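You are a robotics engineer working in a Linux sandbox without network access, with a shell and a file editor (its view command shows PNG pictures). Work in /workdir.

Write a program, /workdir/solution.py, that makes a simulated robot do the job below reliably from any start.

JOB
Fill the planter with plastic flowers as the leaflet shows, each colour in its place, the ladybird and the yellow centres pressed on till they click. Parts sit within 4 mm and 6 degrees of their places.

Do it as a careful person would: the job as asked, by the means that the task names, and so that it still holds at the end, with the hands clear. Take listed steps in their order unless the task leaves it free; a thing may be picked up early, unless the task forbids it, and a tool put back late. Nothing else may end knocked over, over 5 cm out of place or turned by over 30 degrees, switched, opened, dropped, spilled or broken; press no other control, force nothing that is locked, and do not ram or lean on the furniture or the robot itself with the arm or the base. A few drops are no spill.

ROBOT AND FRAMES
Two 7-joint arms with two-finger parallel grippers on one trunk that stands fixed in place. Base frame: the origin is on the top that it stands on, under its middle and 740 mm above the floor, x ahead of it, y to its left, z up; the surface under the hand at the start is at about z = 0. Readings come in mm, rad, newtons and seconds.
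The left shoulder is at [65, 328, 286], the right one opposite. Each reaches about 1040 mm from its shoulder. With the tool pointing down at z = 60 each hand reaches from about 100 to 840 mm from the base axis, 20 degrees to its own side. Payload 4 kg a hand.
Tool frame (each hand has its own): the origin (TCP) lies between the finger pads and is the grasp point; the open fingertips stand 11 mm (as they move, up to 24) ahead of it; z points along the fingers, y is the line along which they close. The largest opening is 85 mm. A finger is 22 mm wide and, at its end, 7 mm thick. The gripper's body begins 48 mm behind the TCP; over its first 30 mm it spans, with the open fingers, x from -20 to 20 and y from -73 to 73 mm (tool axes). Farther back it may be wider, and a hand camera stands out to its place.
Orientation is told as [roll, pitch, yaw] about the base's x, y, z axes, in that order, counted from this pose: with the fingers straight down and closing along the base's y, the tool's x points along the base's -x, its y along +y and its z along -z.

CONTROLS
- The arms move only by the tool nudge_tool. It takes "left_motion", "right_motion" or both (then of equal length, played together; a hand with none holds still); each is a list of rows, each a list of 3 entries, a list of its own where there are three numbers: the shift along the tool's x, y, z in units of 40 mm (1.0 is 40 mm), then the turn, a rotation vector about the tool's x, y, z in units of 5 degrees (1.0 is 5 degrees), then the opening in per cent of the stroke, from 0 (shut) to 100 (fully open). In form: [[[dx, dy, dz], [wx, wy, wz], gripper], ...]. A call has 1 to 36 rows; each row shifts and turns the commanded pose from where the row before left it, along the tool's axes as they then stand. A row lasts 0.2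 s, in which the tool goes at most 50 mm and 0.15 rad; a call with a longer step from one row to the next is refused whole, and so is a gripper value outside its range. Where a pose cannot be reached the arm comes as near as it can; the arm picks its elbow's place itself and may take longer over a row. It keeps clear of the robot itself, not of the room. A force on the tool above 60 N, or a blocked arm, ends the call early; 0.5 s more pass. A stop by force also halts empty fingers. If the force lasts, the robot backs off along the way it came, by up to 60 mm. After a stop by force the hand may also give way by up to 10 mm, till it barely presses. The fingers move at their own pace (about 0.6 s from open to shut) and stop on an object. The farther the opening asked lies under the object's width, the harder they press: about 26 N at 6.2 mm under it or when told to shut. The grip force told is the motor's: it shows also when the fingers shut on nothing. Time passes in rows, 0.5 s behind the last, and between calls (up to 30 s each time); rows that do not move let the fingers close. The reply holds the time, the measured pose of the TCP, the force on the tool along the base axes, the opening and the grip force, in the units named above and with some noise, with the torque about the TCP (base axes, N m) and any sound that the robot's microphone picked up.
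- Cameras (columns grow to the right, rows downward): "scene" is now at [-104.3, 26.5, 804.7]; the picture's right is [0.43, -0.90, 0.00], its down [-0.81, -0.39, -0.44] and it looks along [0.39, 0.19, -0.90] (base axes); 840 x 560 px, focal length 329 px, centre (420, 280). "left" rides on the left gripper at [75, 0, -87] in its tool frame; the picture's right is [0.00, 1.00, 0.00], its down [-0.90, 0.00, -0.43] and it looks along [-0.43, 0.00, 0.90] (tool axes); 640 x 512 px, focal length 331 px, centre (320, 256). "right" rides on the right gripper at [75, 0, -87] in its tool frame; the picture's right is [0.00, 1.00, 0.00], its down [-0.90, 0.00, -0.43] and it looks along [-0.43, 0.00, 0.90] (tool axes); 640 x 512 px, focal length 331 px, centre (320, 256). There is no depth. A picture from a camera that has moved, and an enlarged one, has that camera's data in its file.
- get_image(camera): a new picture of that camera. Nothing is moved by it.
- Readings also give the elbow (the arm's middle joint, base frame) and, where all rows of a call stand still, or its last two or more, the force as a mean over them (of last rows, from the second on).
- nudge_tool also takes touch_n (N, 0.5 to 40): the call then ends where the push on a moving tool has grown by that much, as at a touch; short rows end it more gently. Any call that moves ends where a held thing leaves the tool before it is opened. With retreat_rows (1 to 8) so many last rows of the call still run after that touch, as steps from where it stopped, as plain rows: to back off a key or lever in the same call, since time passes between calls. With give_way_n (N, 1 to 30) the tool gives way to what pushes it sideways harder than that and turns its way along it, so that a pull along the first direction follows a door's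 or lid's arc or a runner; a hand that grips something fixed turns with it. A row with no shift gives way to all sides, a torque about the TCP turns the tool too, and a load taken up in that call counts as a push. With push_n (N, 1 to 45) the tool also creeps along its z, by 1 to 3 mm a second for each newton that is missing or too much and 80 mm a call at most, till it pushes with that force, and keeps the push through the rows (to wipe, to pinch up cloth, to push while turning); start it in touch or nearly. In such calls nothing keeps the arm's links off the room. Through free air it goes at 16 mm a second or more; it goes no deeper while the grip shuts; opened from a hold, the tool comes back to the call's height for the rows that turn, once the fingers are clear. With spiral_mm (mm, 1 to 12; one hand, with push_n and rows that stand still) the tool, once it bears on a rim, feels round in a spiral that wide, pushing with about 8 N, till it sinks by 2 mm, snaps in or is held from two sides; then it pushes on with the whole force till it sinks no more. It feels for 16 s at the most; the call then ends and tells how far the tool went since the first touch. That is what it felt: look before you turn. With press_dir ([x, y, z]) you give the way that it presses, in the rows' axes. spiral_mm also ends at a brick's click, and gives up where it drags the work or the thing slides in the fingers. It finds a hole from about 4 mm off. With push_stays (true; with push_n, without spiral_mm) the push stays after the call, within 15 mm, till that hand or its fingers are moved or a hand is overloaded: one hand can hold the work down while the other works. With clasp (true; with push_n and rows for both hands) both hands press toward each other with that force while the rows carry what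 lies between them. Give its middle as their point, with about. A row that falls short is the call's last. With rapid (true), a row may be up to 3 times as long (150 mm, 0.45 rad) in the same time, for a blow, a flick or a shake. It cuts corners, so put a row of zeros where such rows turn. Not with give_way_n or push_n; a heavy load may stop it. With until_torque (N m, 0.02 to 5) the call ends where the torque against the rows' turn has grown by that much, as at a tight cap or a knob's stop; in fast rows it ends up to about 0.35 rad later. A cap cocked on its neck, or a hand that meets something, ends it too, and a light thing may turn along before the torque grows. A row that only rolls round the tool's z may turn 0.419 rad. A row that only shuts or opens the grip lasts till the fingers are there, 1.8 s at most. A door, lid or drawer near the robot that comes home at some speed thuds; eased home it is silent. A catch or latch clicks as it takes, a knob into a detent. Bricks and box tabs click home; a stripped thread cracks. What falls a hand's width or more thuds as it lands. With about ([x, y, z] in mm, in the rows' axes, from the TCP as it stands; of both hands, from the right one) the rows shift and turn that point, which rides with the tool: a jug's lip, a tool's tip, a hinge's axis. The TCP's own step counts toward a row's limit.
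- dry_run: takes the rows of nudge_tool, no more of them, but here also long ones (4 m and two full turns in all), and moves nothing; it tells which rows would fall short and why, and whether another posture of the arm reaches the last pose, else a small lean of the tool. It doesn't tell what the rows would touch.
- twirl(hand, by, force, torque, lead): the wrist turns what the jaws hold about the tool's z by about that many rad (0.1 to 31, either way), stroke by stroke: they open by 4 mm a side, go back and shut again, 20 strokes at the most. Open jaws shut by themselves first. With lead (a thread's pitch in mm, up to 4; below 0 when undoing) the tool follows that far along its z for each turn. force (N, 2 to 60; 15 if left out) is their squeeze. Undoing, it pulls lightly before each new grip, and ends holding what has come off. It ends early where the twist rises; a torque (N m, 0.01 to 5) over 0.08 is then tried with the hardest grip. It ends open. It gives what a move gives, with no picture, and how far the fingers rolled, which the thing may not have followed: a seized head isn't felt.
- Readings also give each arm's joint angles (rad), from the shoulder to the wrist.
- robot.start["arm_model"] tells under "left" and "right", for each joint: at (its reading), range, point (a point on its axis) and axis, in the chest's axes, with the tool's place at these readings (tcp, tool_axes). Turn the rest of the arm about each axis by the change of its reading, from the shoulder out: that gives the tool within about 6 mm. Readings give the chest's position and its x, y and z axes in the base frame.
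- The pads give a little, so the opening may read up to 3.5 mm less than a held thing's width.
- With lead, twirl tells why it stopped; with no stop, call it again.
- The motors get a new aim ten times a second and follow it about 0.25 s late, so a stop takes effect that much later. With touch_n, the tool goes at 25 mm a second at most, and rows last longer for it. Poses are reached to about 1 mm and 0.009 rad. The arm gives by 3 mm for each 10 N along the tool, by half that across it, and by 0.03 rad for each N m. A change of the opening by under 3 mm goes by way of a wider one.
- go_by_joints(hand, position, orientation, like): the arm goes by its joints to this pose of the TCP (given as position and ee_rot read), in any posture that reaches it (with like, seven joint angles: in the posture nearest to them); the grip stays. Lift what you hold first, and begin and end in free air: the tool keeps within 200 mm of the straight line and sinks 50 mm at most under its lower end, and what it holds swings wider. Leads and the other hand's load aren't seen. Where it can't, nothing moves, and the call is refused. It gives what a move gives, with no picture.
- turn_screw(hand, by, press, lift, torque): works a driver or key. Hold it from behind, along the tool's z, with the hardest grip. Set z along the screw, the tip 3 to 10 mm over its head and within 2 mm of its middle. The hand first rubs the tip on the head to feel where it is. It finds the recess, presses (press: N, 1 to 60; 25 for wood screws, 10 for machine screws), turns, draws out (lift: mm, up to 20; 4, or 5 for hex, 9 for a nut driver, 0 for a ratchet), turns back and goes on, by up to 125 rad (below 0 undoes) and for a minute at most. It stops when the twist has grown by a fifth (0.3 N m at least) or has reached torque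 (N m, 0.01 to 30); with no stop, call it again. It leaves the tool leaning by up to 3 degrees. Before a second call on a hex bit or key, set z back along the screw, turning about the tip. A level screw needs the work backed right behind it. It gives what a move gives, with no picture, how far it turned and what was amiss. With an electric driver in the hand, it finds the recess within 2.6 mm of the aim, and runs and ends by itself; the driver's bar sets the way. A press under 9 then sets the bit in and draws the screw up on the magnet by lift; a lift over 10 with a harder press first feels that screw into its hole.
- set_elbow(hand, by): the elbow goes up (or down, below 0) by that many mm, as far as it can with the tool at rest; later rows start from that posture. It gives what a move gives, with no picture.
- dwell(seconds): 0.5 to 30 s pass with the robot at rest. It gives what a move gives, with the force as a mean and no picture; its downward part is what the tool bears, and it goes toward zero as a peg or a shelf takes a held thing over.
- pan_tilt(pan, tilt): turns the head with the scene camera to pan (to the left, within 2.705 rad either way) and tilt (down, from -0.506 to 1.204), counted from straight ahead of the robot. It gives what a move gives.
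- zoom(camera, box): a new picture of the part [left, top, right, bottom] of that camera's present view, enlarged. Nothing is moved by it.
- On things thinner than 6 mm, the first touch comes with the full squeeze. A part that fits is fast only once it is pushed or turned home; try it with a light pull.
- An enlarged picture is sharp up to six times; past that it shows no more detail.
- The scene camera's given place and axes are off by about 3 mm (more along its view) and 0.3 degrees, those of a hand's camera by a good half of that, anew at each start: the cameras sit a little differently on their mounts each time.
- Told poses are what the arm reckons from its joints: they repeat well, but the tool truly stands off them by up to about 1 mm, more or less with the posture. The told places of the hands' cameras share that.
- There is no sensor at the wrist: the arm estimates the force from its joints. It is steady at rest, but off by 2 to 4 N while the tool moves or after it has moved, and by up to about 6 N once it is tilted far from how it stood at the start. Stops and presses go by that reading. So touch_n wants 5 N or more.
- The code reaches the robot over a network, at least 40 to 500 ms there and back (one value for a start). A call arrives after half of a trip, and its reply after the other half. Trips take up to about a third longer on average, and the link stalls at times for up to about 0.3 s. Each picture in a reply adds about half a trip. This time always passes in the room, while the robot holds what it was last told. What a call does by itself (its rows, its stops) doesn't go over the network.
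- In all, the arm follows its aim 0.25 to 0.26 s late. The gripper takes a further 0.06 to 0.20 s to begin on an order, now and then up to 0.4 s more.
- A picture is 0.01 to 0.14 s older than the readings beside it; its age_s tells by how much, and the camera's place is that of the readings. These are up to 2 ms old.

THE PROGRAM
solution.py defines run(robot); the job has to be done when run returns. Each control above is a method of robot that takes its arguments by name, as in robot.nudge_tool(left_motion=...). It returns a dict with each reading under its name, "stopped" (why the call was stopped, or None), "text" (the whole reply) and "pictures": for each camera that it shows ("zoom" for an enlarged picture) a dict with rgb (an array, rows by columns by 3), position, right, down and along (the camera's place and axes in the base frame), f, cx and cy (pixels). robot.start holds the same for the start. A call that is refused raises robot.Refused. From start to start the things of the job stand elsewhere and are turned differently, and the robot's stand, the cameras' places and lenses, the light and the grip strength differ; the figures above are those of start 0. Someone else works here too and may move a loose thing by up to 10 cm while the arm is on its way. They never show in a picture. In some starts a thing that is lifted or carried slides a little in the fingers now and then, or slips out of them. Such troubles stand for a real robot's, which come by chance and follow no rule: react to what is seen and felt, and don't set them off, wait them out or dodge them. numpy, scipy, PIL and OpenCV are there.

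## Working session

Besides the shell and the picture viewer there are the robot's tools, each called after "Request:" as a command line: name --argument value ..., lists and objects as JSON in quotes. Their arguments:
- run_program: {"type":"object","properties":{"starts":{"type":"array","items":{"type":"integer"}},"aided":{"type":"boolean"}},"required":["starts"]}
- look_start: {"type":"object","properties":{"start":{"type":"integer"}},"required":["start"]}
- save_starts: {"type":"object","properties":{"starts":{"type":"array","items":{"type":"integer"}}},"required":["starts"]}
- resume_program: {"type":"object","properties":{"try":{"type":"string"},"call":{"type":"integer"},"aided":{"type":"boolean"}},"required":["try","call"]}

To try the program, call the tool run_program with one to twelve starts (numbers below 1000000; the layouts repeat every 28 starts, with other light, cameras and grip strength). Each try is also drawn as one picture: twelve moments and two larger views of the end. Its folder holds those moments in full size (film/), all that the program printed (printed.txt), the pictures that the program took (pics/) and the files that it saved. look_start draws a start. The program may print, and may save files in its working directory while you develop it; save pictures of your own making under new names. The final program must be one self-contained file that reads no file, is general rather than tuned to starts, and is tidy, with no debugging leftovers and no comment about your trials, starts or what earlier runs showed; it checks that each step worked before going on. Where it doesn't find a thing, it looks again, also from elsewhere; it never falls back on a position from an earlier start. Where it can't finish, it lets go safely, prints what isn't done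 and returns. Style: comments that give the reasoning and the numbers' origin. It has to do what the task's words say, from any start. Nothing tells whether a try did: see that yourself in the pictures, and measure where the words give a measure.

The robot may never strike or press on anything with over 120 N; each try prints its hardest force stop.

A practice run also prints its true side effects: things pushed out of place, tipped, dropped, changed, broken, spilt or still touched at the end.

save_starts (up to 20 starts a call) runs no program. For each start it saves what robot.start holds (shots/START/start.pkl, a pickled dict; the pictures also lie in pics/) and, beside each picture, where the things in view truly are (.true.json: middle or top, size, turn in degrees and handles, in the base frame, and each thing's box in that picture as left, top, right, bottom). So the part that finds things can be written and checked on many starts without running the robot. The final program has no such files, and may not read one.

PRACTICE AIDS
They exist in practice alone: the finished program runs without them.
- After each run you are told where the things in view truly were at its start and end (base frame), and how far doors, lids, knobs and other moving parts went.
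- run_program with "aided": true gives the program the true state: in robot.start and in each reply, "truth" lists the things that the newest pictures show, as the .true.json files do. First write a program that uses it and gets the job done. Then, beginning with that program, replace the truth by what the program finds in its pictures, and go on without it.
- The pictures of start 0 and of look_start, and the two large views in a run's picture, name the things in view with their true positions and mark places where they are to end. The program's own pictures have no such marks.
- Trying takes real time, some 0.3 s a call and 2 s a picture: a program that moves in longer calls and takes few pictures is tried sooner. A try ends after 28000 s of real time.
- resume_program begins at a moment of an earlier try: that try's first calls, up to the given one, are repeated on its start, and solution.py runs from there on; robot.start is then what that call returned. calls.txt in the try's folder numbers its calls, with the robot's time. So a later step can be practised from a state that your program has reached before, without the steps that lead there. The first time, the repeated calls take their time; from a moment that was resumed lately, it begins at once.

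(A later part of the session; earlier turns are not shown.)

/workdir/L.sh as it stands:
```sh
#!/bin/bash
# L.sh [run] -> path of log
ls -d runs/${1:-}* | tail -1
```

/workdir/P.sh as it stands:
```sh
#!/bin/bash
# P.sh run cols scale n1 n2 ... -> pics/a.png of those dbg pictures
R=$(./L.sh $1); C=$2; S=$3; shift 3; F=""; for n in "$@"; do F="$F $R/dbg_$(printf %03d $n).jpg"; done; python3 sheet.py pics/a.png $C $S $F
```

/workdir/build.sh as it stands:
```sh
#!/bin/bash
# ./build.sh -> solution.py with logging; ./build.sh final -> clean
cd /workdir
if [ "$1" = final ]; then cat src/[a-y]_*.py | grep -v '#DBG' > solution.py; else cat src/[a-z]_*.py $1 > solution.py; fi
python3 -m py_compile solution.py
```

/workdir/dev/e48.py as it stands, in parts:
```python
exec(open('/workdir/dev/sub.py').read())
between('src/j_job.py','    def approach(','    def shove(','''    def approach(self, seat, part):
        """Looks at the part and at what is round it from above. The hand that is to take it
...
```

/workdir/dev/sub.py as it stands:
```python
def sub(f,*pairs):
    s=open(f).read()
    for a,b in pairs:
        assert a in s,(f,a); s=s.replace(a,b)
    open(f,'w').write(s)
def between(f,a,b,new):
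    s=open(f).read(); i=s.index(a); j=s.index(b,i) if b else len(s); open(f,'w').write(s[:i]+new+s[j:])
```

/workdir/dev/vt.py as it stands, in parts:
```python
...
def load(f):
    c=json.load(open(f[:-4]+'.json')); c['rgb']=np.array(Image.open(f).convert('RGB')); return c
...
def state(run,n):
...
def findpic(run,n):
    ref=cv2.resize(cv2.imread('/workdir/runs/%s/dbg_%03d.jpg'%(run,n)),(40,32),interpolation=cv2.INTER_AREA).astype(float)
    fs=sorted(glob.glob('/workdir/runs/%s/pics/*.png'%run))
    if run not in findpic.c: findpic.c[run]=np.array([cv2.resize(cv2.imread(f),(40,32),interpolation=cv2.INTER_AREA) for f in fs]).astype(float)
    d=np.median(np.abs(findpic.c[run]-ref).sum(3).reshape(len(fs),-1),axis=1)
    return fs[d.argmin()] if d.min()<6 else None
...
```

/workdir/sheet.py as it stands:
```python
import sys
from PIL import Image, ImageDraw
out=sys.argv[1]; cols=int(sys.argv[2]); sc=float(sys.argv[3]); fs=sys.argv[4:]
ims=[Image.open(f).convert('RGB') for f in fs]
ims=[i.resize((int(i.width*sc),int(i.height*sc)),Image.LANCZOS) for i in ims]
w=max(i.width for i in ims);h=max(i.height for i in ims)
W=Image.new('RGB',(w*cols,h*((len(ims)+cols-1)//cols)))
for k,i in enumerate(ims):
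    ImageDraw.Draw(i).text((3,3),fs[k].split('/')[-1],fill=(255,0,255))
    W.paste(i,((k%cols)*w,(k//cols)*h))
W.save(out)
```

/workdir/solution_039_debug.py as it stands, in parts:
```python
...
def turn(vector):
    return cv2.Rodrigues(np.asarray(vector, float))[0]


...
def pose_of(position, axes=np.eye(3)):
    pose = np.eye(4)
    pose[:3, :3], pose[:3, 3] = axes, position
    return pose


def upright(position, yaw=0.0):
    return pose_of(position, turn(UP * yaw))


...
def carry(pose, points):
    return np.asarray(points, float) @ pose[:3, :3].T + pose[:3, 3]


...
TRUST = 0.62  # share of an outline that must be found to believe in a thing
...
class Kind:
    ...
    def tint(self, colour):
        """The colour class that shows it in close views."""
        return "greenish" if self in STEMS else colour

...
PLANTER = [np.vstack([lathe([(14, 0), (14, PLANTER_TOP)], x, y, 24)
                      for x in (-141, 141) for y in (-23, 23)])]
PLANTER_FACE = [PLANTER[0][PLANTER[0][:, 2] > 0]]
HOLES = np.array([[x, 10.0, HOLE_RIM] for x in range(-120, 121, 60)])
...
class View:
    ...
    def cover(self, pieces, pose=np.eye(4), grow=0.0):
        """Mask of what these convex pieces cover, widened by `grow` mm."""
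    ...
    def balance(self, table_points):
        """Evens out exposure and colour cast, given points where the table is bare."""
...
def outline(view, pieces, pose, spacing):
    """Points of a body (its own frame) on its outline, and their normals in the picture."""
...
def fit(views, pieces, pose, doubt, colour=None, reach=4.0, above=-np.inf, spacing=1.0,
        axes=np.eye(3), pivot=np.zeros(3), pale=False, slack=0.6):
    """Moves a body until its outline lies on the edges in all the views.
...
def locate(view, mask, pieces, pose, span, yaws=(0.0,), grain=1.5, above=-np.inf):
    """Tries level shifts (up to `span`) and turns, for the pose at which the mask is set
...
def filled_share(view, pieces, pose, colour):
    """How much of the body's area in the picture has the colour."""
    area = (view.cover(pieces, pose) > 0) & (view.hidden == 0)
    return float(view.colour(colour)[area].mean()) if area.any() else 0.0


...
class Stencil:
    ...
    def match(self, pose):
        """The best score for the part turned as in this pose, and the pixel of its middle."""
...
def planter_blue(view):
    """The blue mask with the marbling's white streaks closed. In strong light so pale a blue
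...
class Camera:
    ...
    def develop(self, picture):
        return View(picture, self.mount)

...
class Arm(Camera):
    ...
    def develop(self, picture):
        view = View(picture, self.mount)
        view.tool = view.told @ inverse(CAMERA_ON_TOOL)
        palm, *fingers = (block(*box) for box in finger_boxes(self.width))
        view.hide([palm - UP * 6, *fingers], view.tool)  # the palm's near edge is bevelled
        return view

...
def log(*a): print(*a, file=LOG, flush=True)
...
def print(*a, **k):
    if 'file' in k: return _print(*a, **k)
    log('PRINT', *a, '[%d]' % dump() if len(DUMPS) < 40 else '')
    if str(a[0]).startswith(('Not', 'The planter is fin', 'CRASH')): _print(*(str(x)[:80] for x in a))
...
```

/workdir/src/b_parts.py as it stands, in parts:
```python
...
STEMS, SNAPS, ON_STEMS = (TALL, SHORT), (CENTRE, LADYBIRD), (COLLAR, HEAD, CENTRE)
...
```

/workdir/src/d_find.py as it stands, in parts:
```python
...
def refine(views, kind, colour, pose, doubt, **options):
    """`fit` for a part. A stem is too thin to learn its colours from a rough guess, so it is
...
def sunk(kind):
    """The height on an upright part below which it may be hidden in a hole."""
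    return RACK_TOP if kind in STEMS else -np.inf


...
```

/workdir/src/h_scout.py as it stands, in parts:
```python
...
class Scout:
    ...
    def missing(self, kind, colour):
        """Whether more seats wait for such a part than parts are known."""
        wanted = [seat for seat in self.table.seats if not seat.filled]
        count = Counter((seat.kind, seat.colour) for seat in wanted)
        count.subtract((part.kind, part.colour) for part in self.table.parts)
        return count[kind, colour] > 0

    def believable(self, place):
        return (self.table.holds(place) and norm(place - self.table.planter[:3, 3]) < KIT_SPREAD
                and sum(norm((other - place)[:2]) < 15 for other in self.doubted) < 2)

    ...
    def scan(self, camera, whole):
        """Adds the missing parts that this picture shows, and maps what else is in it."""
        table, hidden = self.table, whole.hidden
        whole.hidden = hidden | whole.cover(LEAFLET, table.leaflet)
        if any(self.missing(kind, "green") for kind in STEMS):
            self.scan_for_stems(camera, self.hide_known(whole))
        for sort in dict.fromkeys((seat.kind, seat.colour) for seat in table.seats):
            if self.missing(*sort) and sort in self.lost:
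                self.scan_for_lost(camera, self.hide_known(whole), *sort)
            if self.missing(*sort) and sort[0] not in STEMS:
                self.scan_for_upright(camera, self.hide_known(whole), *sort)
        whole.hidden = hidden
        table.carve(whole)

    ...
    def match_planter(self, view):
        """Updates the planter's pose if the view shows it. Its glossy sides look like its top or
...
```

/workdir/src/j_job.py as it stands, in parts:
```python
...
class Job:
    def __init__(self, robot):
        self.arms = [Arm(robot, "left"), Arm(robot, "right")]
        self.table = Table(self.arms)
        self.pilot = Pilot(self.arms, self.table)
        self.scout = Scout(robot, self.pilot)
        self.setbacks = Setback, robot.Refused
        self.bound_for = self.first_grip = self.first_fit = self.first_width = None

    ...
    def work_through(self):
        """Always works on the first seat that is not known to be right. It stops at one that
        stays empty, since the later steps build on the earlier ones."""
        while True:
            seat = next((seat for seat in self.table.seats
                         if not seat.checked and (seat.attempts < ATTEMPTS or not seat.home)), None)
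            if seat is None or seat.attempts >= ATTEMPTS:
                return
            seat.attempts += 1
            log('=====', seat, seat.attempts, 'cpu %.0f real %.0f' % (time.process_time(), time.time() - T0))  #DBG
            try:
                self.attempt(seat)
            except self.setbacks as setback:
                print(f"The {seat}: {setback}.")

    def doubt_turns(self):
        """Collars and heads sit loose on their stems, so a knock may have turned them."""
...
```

View /workdir/pics/a.png

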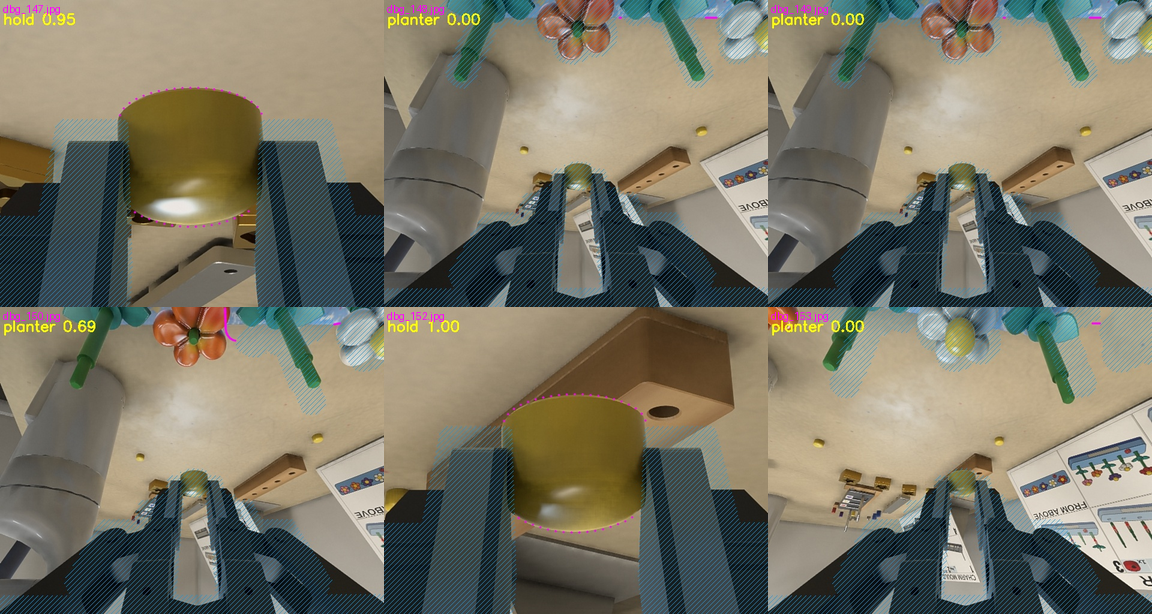

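```bash
cd /workdir && cat > dev/t41.py <<'EOF'
import re,glob,numpy as np
good=[];bad=[]
for f in glob.glob('/workdir/runs/039_*/log.txt'):
    L=open(f).read(); P=re.findall(r'^planter \[\s*(\S+)\s+(\S+)',L,re.M)[-1]; P=np.array(P,float)
    for m in re.finditer(r'^#(\d+) planter  \[\s*(\S+)\s+(\S+).*share (\S+)\n   flowers (\S+)',L,re.M):
        d=np.hypot(float(m[2])-P[0],float(m[3])-P[1]); (good if d<5 else bad).append((float(m[4]),float(m[5]),round(d),f[-15:-8],m[1]))
print(len(good),np.percentile([g[0] for g in good],[0,1,5,25,50]),np.percentile([g[1] for g in good if g[1]>0],[0,1,5,25,50]))
print(sorted(good)[:14]); print(sorted(bad,key=lambda b:-b[0])[:12]); print(sorted(bad,key=lambda b:-b[1])[:12])
EOF
python3 dev/t41.py
```

```text
497 [0.    0.56  0.868 0.97  0.99 ] [0.17 0.23 0.35 0.49 0.56]
[(0.0, 0.51, 1, 'start45', '148'), (0.0, 0.51, 1, 'start45', '149'), (0.51, 0.72, 0, 'start35', '149'), (0.53, 0.72, 0, 'start35', '146'), (0.56, 0.0, 4, 'start44', '37'), (0.56, 0.29, 5, 'start45', '160'), (0.57, 0.0, 1, 'start35', '29'), (0.57, 0.0, 2, 'start35', '37'), (0.67, 0.0, 2, 'start35', '39'), (0.67, 0.42, 4, 'start35', '227'), (0.68, 0.69, 1, 'start35', '84'), (0.7, 0.0, 0, 'start35', '33'), (0.7, 0.0, 3, 'start46', '32'), (0.7, 0.0, 3, 'start46', '34')]
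[(1.0, 0.0, 6, 'start44', '38'), (0.94, 0.0, 5, 'start46', '49'), (0.92, 0.0, 6, 'start33', '33'), (0.92, 0.0, 6, 'start33', '35'), (0.91, 0.0, 6, 'start33', '34'), (0.91, 0.0, 6, 'start33', '36'), (0.9, 0.0, 8, 'start51', '37'), (0.9, 0.0, 8, 'start51', '39'), (0.89, 0.0, 8, 'start51', '38'), (0.87, 0.0, 8, 'start51', '40'), (0.8, 0.0, 9, 'start51', '31'), (0.77, 0.0, 6, 'start51', '29')]
[(0.49, 0.32, 7, 'start45', '172'), (0.53, 0.31, 6, 'start45', '164'), (0.57, 0.3, 7, 'start45', '168'), (0.69, 0.25, 117, 'start45', '177'), (0.2, 0.21, 119, 'start45', '162'), (0.21, 0.2, 121, 'start45', '158'), (0.28, 0.2, 14, 'start45', '163'), (0.27, 0.19, 120, 'start45', '157'), (0.28, 0.19, 119, 'start45', '170'), (0.66, 0.19, 111, 'start45', '178'), (0.34, 0.16, 119, 'start45', '165'), (0.25, 0.16, 119, 'start45', '166')]
```

```bash
cd /workdir && cat > /tmp/e2.py <<'EOF'
exec(open('/workdir/dev/sub.py').read())
between('src/h_scout.py','    def match_planter(self, view):','    def track_planter','''    def match_planter(self, view):
        """Updates the planter's pose if the view shows it. Its glossy sides look like its top or
        like the table, so both outlines are tried. A part of an outline fits in many places, so
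        it counts as moved only if it and its flowers fit clearly better elsewhere. With a mere
        scrap in view, the flowers alone can tell that it is still where it was."""
        table, hidden = self.table, view.hidden
        planted = [seat for seat in table.seats if seat.filled]
        fits = []
        for moved, shape in itertools.product((False, True), (PLANTER_FACE, PLANTER)):
            guess, pose, share = table.planter, table.planter, 0.0
            if moved:
                guess, _ = locate(view, planter_blue(view), shape, guess, 115,
                                  np.arange(-12, 13) * 0.05, grain=6.0)
            for seat in planted:
                view.hidden = view.hidden | view.cover(seat.kind.pieces, guess @ seat.place, 4)
            if len(outline(view, shape, guess, 3.0)[0]) > 40:
                pose, share = fit([view], shape, guess, [3, 3, 0, 0, 0, 0.05], reach=9.0,
                                  spacing=3.0, slack=1.8)
            log_fit('planter', view, shape, pose, share); n = len(outline(view, shape, guess, 3.0)[0])  #DBG
            view.hidden = hidden
            flowers = np.mean([filled_share(view, seat.kind.pieces, pose @ seat.place,
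                                            seat.kind.tint(seat.colour)) for seat in planted] or 0)
            log('   flowers %.2f n %d' % (flowers, n))  #DBG
            fits.append((share + flowers - 0.07 * moved, share > TRUST or flowers > 0.4, pose))
            if share > 0.93 and not moved:
                break
        _, found, pose = max(fits, key=lambda result: result[0])
        if found:
            table.planter = pose
        return found

''')
EOF
python3 /tmp/e2.py; cat > dev/t42.py <<'EOF'
exec(open('/workdir/dev/vt.py').read())
import re,os
out=[]
def log(*a):
    if 'flowers' in str(a[0]): out[-1].append(a[0][11:])
def log_fit(tag,view,kind,pose,share): out[-1].append('s%.2f'%share)
for d in sorted(glob.glob('/workdir/runs/%s*'%sys.argv[1])):
    run=os.path.basename(d); job=state(run,1); t=job.table; L=open(d+'/log.txt').read()
    m=re.findall(r'^planter \[\s*(\S+)\s+(\S+).*?\] yaw (\S+)',L,re.M)[-1]; P=upright([float(m[0]),float(m[1]),0],np.radians(float(m[2])))
    k=0; last=-9; arm=None; N=[]; top=0
    for l in L.split('\n'):
        if l.startswith('====='): k=next(i for i,s in enumerate(t.seats) if l.startswith('===== '+str(s))); k=19 if k<top else k; top=max(top,k)
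        if l.startswith('  . '): arm=[a for a in job.arms if a.name[0]==l[4]][0]; arm.width=float(re.search(r' w (\S+)',l)[1])
        m=re.match(r'#(\d+) planter',l)
        if m:
            n=int(m[1])
            if n>last+1 and k:
                f=findpic(run,n)
                if f and 'scene' not in f:
                    v=arm.develop(load(f)); v.balance(t.bare); t.planter=P
                    for i,s in enumerate(t.seats): s.filled=i<k
                    out.append([]); ok=job.scout.match_planter(v); N.append(int(out[-1][1].split()[-1]))
                    e=np.abs(carry(P,HOLES)-carry(t.planter,HOLES)).max()
                    if not ok or e>3 or N[-1]<50: print(run,n,k,ok,'%.1f'%e,out[-1])
            last=n
    print(run,sorted(N)[:6],flush=True)
EOF
python3 dev/t42.py 039
```

```text
039_start33 151 9 True 3.1 ['s0.88', '0.76 n 206', 's0.86', '0.77 n 207', 's0.88', '0.76 n 206', 's0.86', '0.77 n 207']
039_start33 159 10 True 3.1 ['s0.98', '0.69 n 179']
039_start33 175 12 True 3.1 ['s0.99', '0.56 n 178']
039_start33 189 13 True 3.6 ['s0.98', '0.54 n 194']
039_start33 197 14 True 3.9 ['s0.98', '0.43 n 172']
039_start33 219 16 True 3.9 ['s0.99', '0.50 n 196']
039_start33 227 17 True 3.6 ['s1.00', '0.36 n 179']
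039_start33 236 18 True 3.6 ['s1.00', '0.29 n 149']
039_start33 [125, 136, 140, 149, 149, 151]
039_start35 166 6 True 9.2 ['s0.90', '0.44 n 167', 's0.90', '0.43 n 167', 's0.93', '0.26 n 180', 's0.92', '0.26 n 180']
039_start35 [128, 134, 139, 141, 144, 147]
039_start44 [119, 134, 137, 139, 143, 150]
039_start45 57 2 True 3.1 ['s0.99', '0.66 n 270']
039_start45 132 10 True 0.0 ['s0.00', '0.55 n 19', 's0.00', '0.55 n 19', 's0.00', '0.55 n 20', 's0.00', '0.55 n 20']
039_start45 148 12 True 0.0 ['s0.00', '0.50 n 3', 's0.00', '0.50 n 3', 's0.00', '0.50 n 12', 's0.00', '0.50 n 12']
039_start45 153 12 True 0.0 ['s0.00', '0.47 n 0', 's0.00', '0.47 n 0', 's0.00', '0.47 n 3', 's0.00', '0.47 n 3']
039_start45 193 13 True 1.6 ['s1.00', '0.44 n 41']
039_start45 253 19 True 3.2 ['s0.95', '0.48 n 151']
039_start45 [0, 3, 19, 41, 52, 71]
039_start46 138 6 True 10.2 ['s0.95', '0.41 n 156']
039_start46 154 8 True 7.1 ['s0.88', '0.68 n 185', 's0.91', '0.68 n 185', 's0.98', '0.41 n 194', 's0.93', '0.67 n 188']
039_start46 204 14 True 3.3 ['s0.99', '0.50 n 183']
039_start46 236 18 True 3.5 ['s1.00', '0.34 n 151']
039_start46 [136, 138, 147, 151, 151, 152]
039_start47 70 1 True 3.3 ['s1.00', '0.68 n 277']
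039_start47 107 6 True 6.3 ['s0.91', '0.49 n 196', 's0.94', '0.49 n 195']
039_start47 123 8 True 7.2 ['s0.96', '0.48 n 160']
039_start47 [137, 141, 147, 153, 154, 154]
039_start48 [131, 137, 146, 147, 151, 151]
039_start49 117 8 True 5.2 ['s0.97', '0.54 n 149']
039_start49 [141, 142, 143, 144, 149, 151]
039_start50 [136, 139, 140, 151, 152, 154]
039_start51 88 3 True 3.1 ['s1.00', '0.61 n 268']
039_start51 121 7 True 3.2 ['s0.85', '0.63 n 208', 's0.82', '0.63 n 208', 's0.86', '0.12 n 197', 's0.87', '0.13 n 194']
039_start51 134 8 True 5.1 ['s0.89', '0.59 n 186', 's0.93', '0.60 n 185', 's0.92', '0.35 n 197', 's0.94', '0.43 n 191']
039_start51 206 17 True 3.2 ['s0.99', '0.36 n 184']
039_start51 214 18 True 3.2 ['s1.00', '0.36 n 154']
039_start51 [117, 123, 124, 136, 149, 149]
039_start52 91 3 True 3.2 ['s0.99', '0.60 n 280']
039_start52 118 6 True 3.0 ['s0.89', '0.32 n 174', 's0.89', '0.32 n 174', 's0.89', '0.32 n 174', 's0.89', '0.32 n 174']
039_start52 134 8 True 3.7 ['s0.94', '0.39 n 157']
039_start52 142 9 True 3.7 ['s0.89', '0.72 n 208', 's0.90', '0.73 n 208', 's0.89', '0.72 n 208', 's0.90', '0.73 n 208']
039_start52 150 10 True 3.1 ['s0.98', '0.50 n 171']
039_start52 158 11 True 3.8 ['s0.98', '0.48 n 183']
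039_start52 174 13 True 3.3 ['s0.99', '0.59 n 202']
039_start52 182 14 True 3.9 ['s0.99', '0.46 n 175']
039_start52 198 16 True 3.9 ['s0.99', '0.50 n 193']
039_start52 206 17 True 4.6 ['s1.00', '0.36 n 184']
039_start52 214 18 True 3.9 ['s1.00', '0.29 n 145']
039_start52 221 19 True 3.2 ['s0.84', '0.56 n 138', 's0.99', '0.57 n 146']
039_start52 [138, 139, 145, 151, 153, 154]
039_start53 117 6 True 3.7 ['s0.88', '0.54 n 197', 's0.92', '0.54 n 196', 's0.96', '0.33 n 208', 's0.93', '0.54 n 198']
039_start53 138 8 True 11.0 ['s0.91', '0.47 n 152', 's0.91', '0.46 n 152', 's0.89', '0.35 n 154', 's0.90', '0.35 n 154']
039_start53 [95, 130, 137, 138, 139, 151]
```

```bash
cd /workdir && grep -A1 '^#138 \|^#154 ' runs/039_start46/log.txt; grep '^planter' runs/039_start46/log.txt | cut -c1-60; grep -A1 '^#138 ' runs/039_start53/log.txt; grep '^planter' runs/039_start53/log.txt | cut -c1-60; python3 - <<'EOF'
exec(open('/workdir/dev/vt.py').read())
print(findpic('039_start46',138),findpic('039_start46',146),findpic('039_start46',154),findpic('039_start53',138))
EOF
./P.sh 039_start46 2 0.7 138 154
```

```text
#138 planter  [241.6  -46.26   0.  ] yaw -77.5 tilt 0.0 share 1.00
   flowers 0.62
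--
#154 planter  [242.87 -47.55   0.  ] yaw -77.4 tilt 0.0 share 1.00
   flowers 0.63
planter [237.19 -41.18   0.  ] yaw -77.5 tilt 0.0 leaflet [5
planter [241.96 -46.14   0.  ] yaw -77.5 tilt 0.0 leaflet [ 
planter [239.63 -47.35   0.  ] yaw -77.4 tilt 0.0 leaflet [ 
#138 planter  [ 196.85 -104.36    0.  ] yaw 95.2 tilt 0.0 share 1.00
   flowers 0.54
planter [ 196.63 -106.04    0.  ] yaw 95.5 tilt 0.0 leaflet 
planter [ 196.24 -104.13    0.  ] yaw 95.2 tilt 0.0 leaflet 
planter [ 197.01 -102.27    0.  ] yaw 94.8 tilt 0.0 leaflet 
/workdir/runs/039_start46/pics/383_right.png /workdir/runs/039_start46/pics/428_left.png /workdir/runs/039_start46/pics/481_right.png /workdir/runs/039_start53/pics/517_right.png
```

View /workdir/pics/a.png

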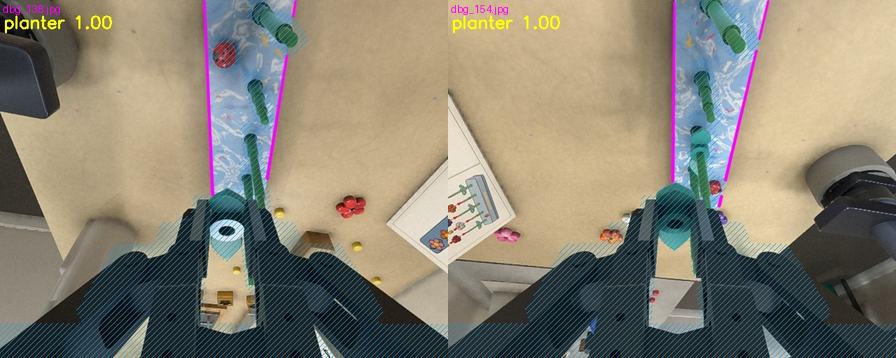

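```bash
cd /workdir && ./build.sh final && awk 'length>100 {print FILENAME":"FNR": "$0}' src/[a-y]*.py | grep -v '#DBG'; python3 -m pyflakes solution.py 2>&1 | head; python3 - <<'EOF'
import ast,re,collections
s=open('/workdir/solution.py').read(); t=ast.parse(s)
words=collections.Counter(re.findall(r'\w+',s))
for n in ast.walk(t):
    names=[]
    if isinstance(n,(ast.FunctionDef,ast.ClassDef)): names=[n.name]
    elif isinstance(n,ast.Name) and isinstance(n.ctx,ast.Store): names=[n.id]
    elif isinstance(n,ast.Attribute) and isinstance(n.ctx,ast.Store): names=[n.attr]
    elif isinstance(n,ast.alias): names=[n.asname or n.name]
    for x in names:
        if words[x]<2: print('unused',x)
for f in ast.walk(t):
    if isinstance(f,ast.FunctionDef):
        loads={n.id for n in ast.walk(f) if isinstance(n,ast.Name) and isinstance(n.ctx,ast.Load)}
        st={n.id for n in ast.walk(f) if isinstance(n,ast.Name) and isinstance(n.ctx,ast.Store)}|{a.arg for a in f.args.args}
        if st-loads-{'_','self'}: print(f.name,st-loads-{'_','self'})
print(len(s.split('\n')),len(s))
EOF
./build.sh
```

```text
src/b_parts.py:41:         """Its pose with these axes, its middle over the place and its lowest point level with it."""
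src/c_vision.py:254:         pose = pose_of(carry(pose, pivot) + step[:3], turn(step[3:]) @ pose[:3, :3]) @ pose_of(-pivot)
src/d_find.py:59:             fits.append(refine([view], kind, colour, start, [3, 3, 0.5, 0, 0, 0.1], above=sunk(kind)))
src/h_scout.py:99:                 if camera is not self.scene or not any(self.missing(stem, "green") for stem in STEMS):
python3.13: No module named pyflakes
unused __str__
2402 121980
```

```bash
cd /workdir && cat > /tmp/e3.py <<'EOF'
exec(open('/workdir/dev/sub.py').read())
sub('src/b_parts.py',('"""Its pose with these axes, its middle over the place and its lowest point level with it."""','"""Its pose with these axes when it rests on the place, with its middle above it."""'))
sub('src/c_vision.py',('''        pose = pose_of(carry(pose, pivot) + step[:3], turn(step[3:]) @ pose[:3, :3]) @ pose_of(-pivot)
''','''        pivoted = pose_of(carry(pose, pivot) + step[:3], turn(step[3:]) @ pose[:3, :3])
        pose = pivoted @ pose_of(-pivot)
'''))
sub('src/d_find.py',('''            fits.append(refine([view], kind, colour, start, [3, 3, 0.5, 0, 0, 0.1], above=sunk(kind)))
''','''            fits.append(refine([view], kind, colour, start, [3, 3, 0.5, 0, 0, 0.1],
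                               above=sunk(kind)))
'''))
sub('src/h_scout.py',('''                if camera is not self.scene or not any(self.missing(stem, "green") for stem in STEMS):
''','''                if camera is not self.scene or not self.stems_missing():
'''),('''        if any(self.missing(kind, "green") for kind in STEMS):
''','''        if self.stems_missing():
'''),('''    def believable(self, place):''','''    def stems_missing(self):
        return any(self.missing(kind, "green") for kind in STEMS)

    def believable(self, place):'''))
sub('src/j_job.py',('''        self.setbacks = Setback, robot.Refused
''','''        self.setbacks = Setback, robot.Refused, ValueError, cv2.error  # a fit may degenerate
'''),('''                print(f"The {seat}: {setback}.")
''','''                print(f"The {seat}: {setback}.")
                if not isinstance(setback, Setback): log('PRINT EXC', traceback.format_exc())  #DBG
'''))
EOF
python3 /tmp/e3.py && ./build.sh && rm -rf runs/00* runs/01* runs/02*/pics
```

```text
(no output)
```

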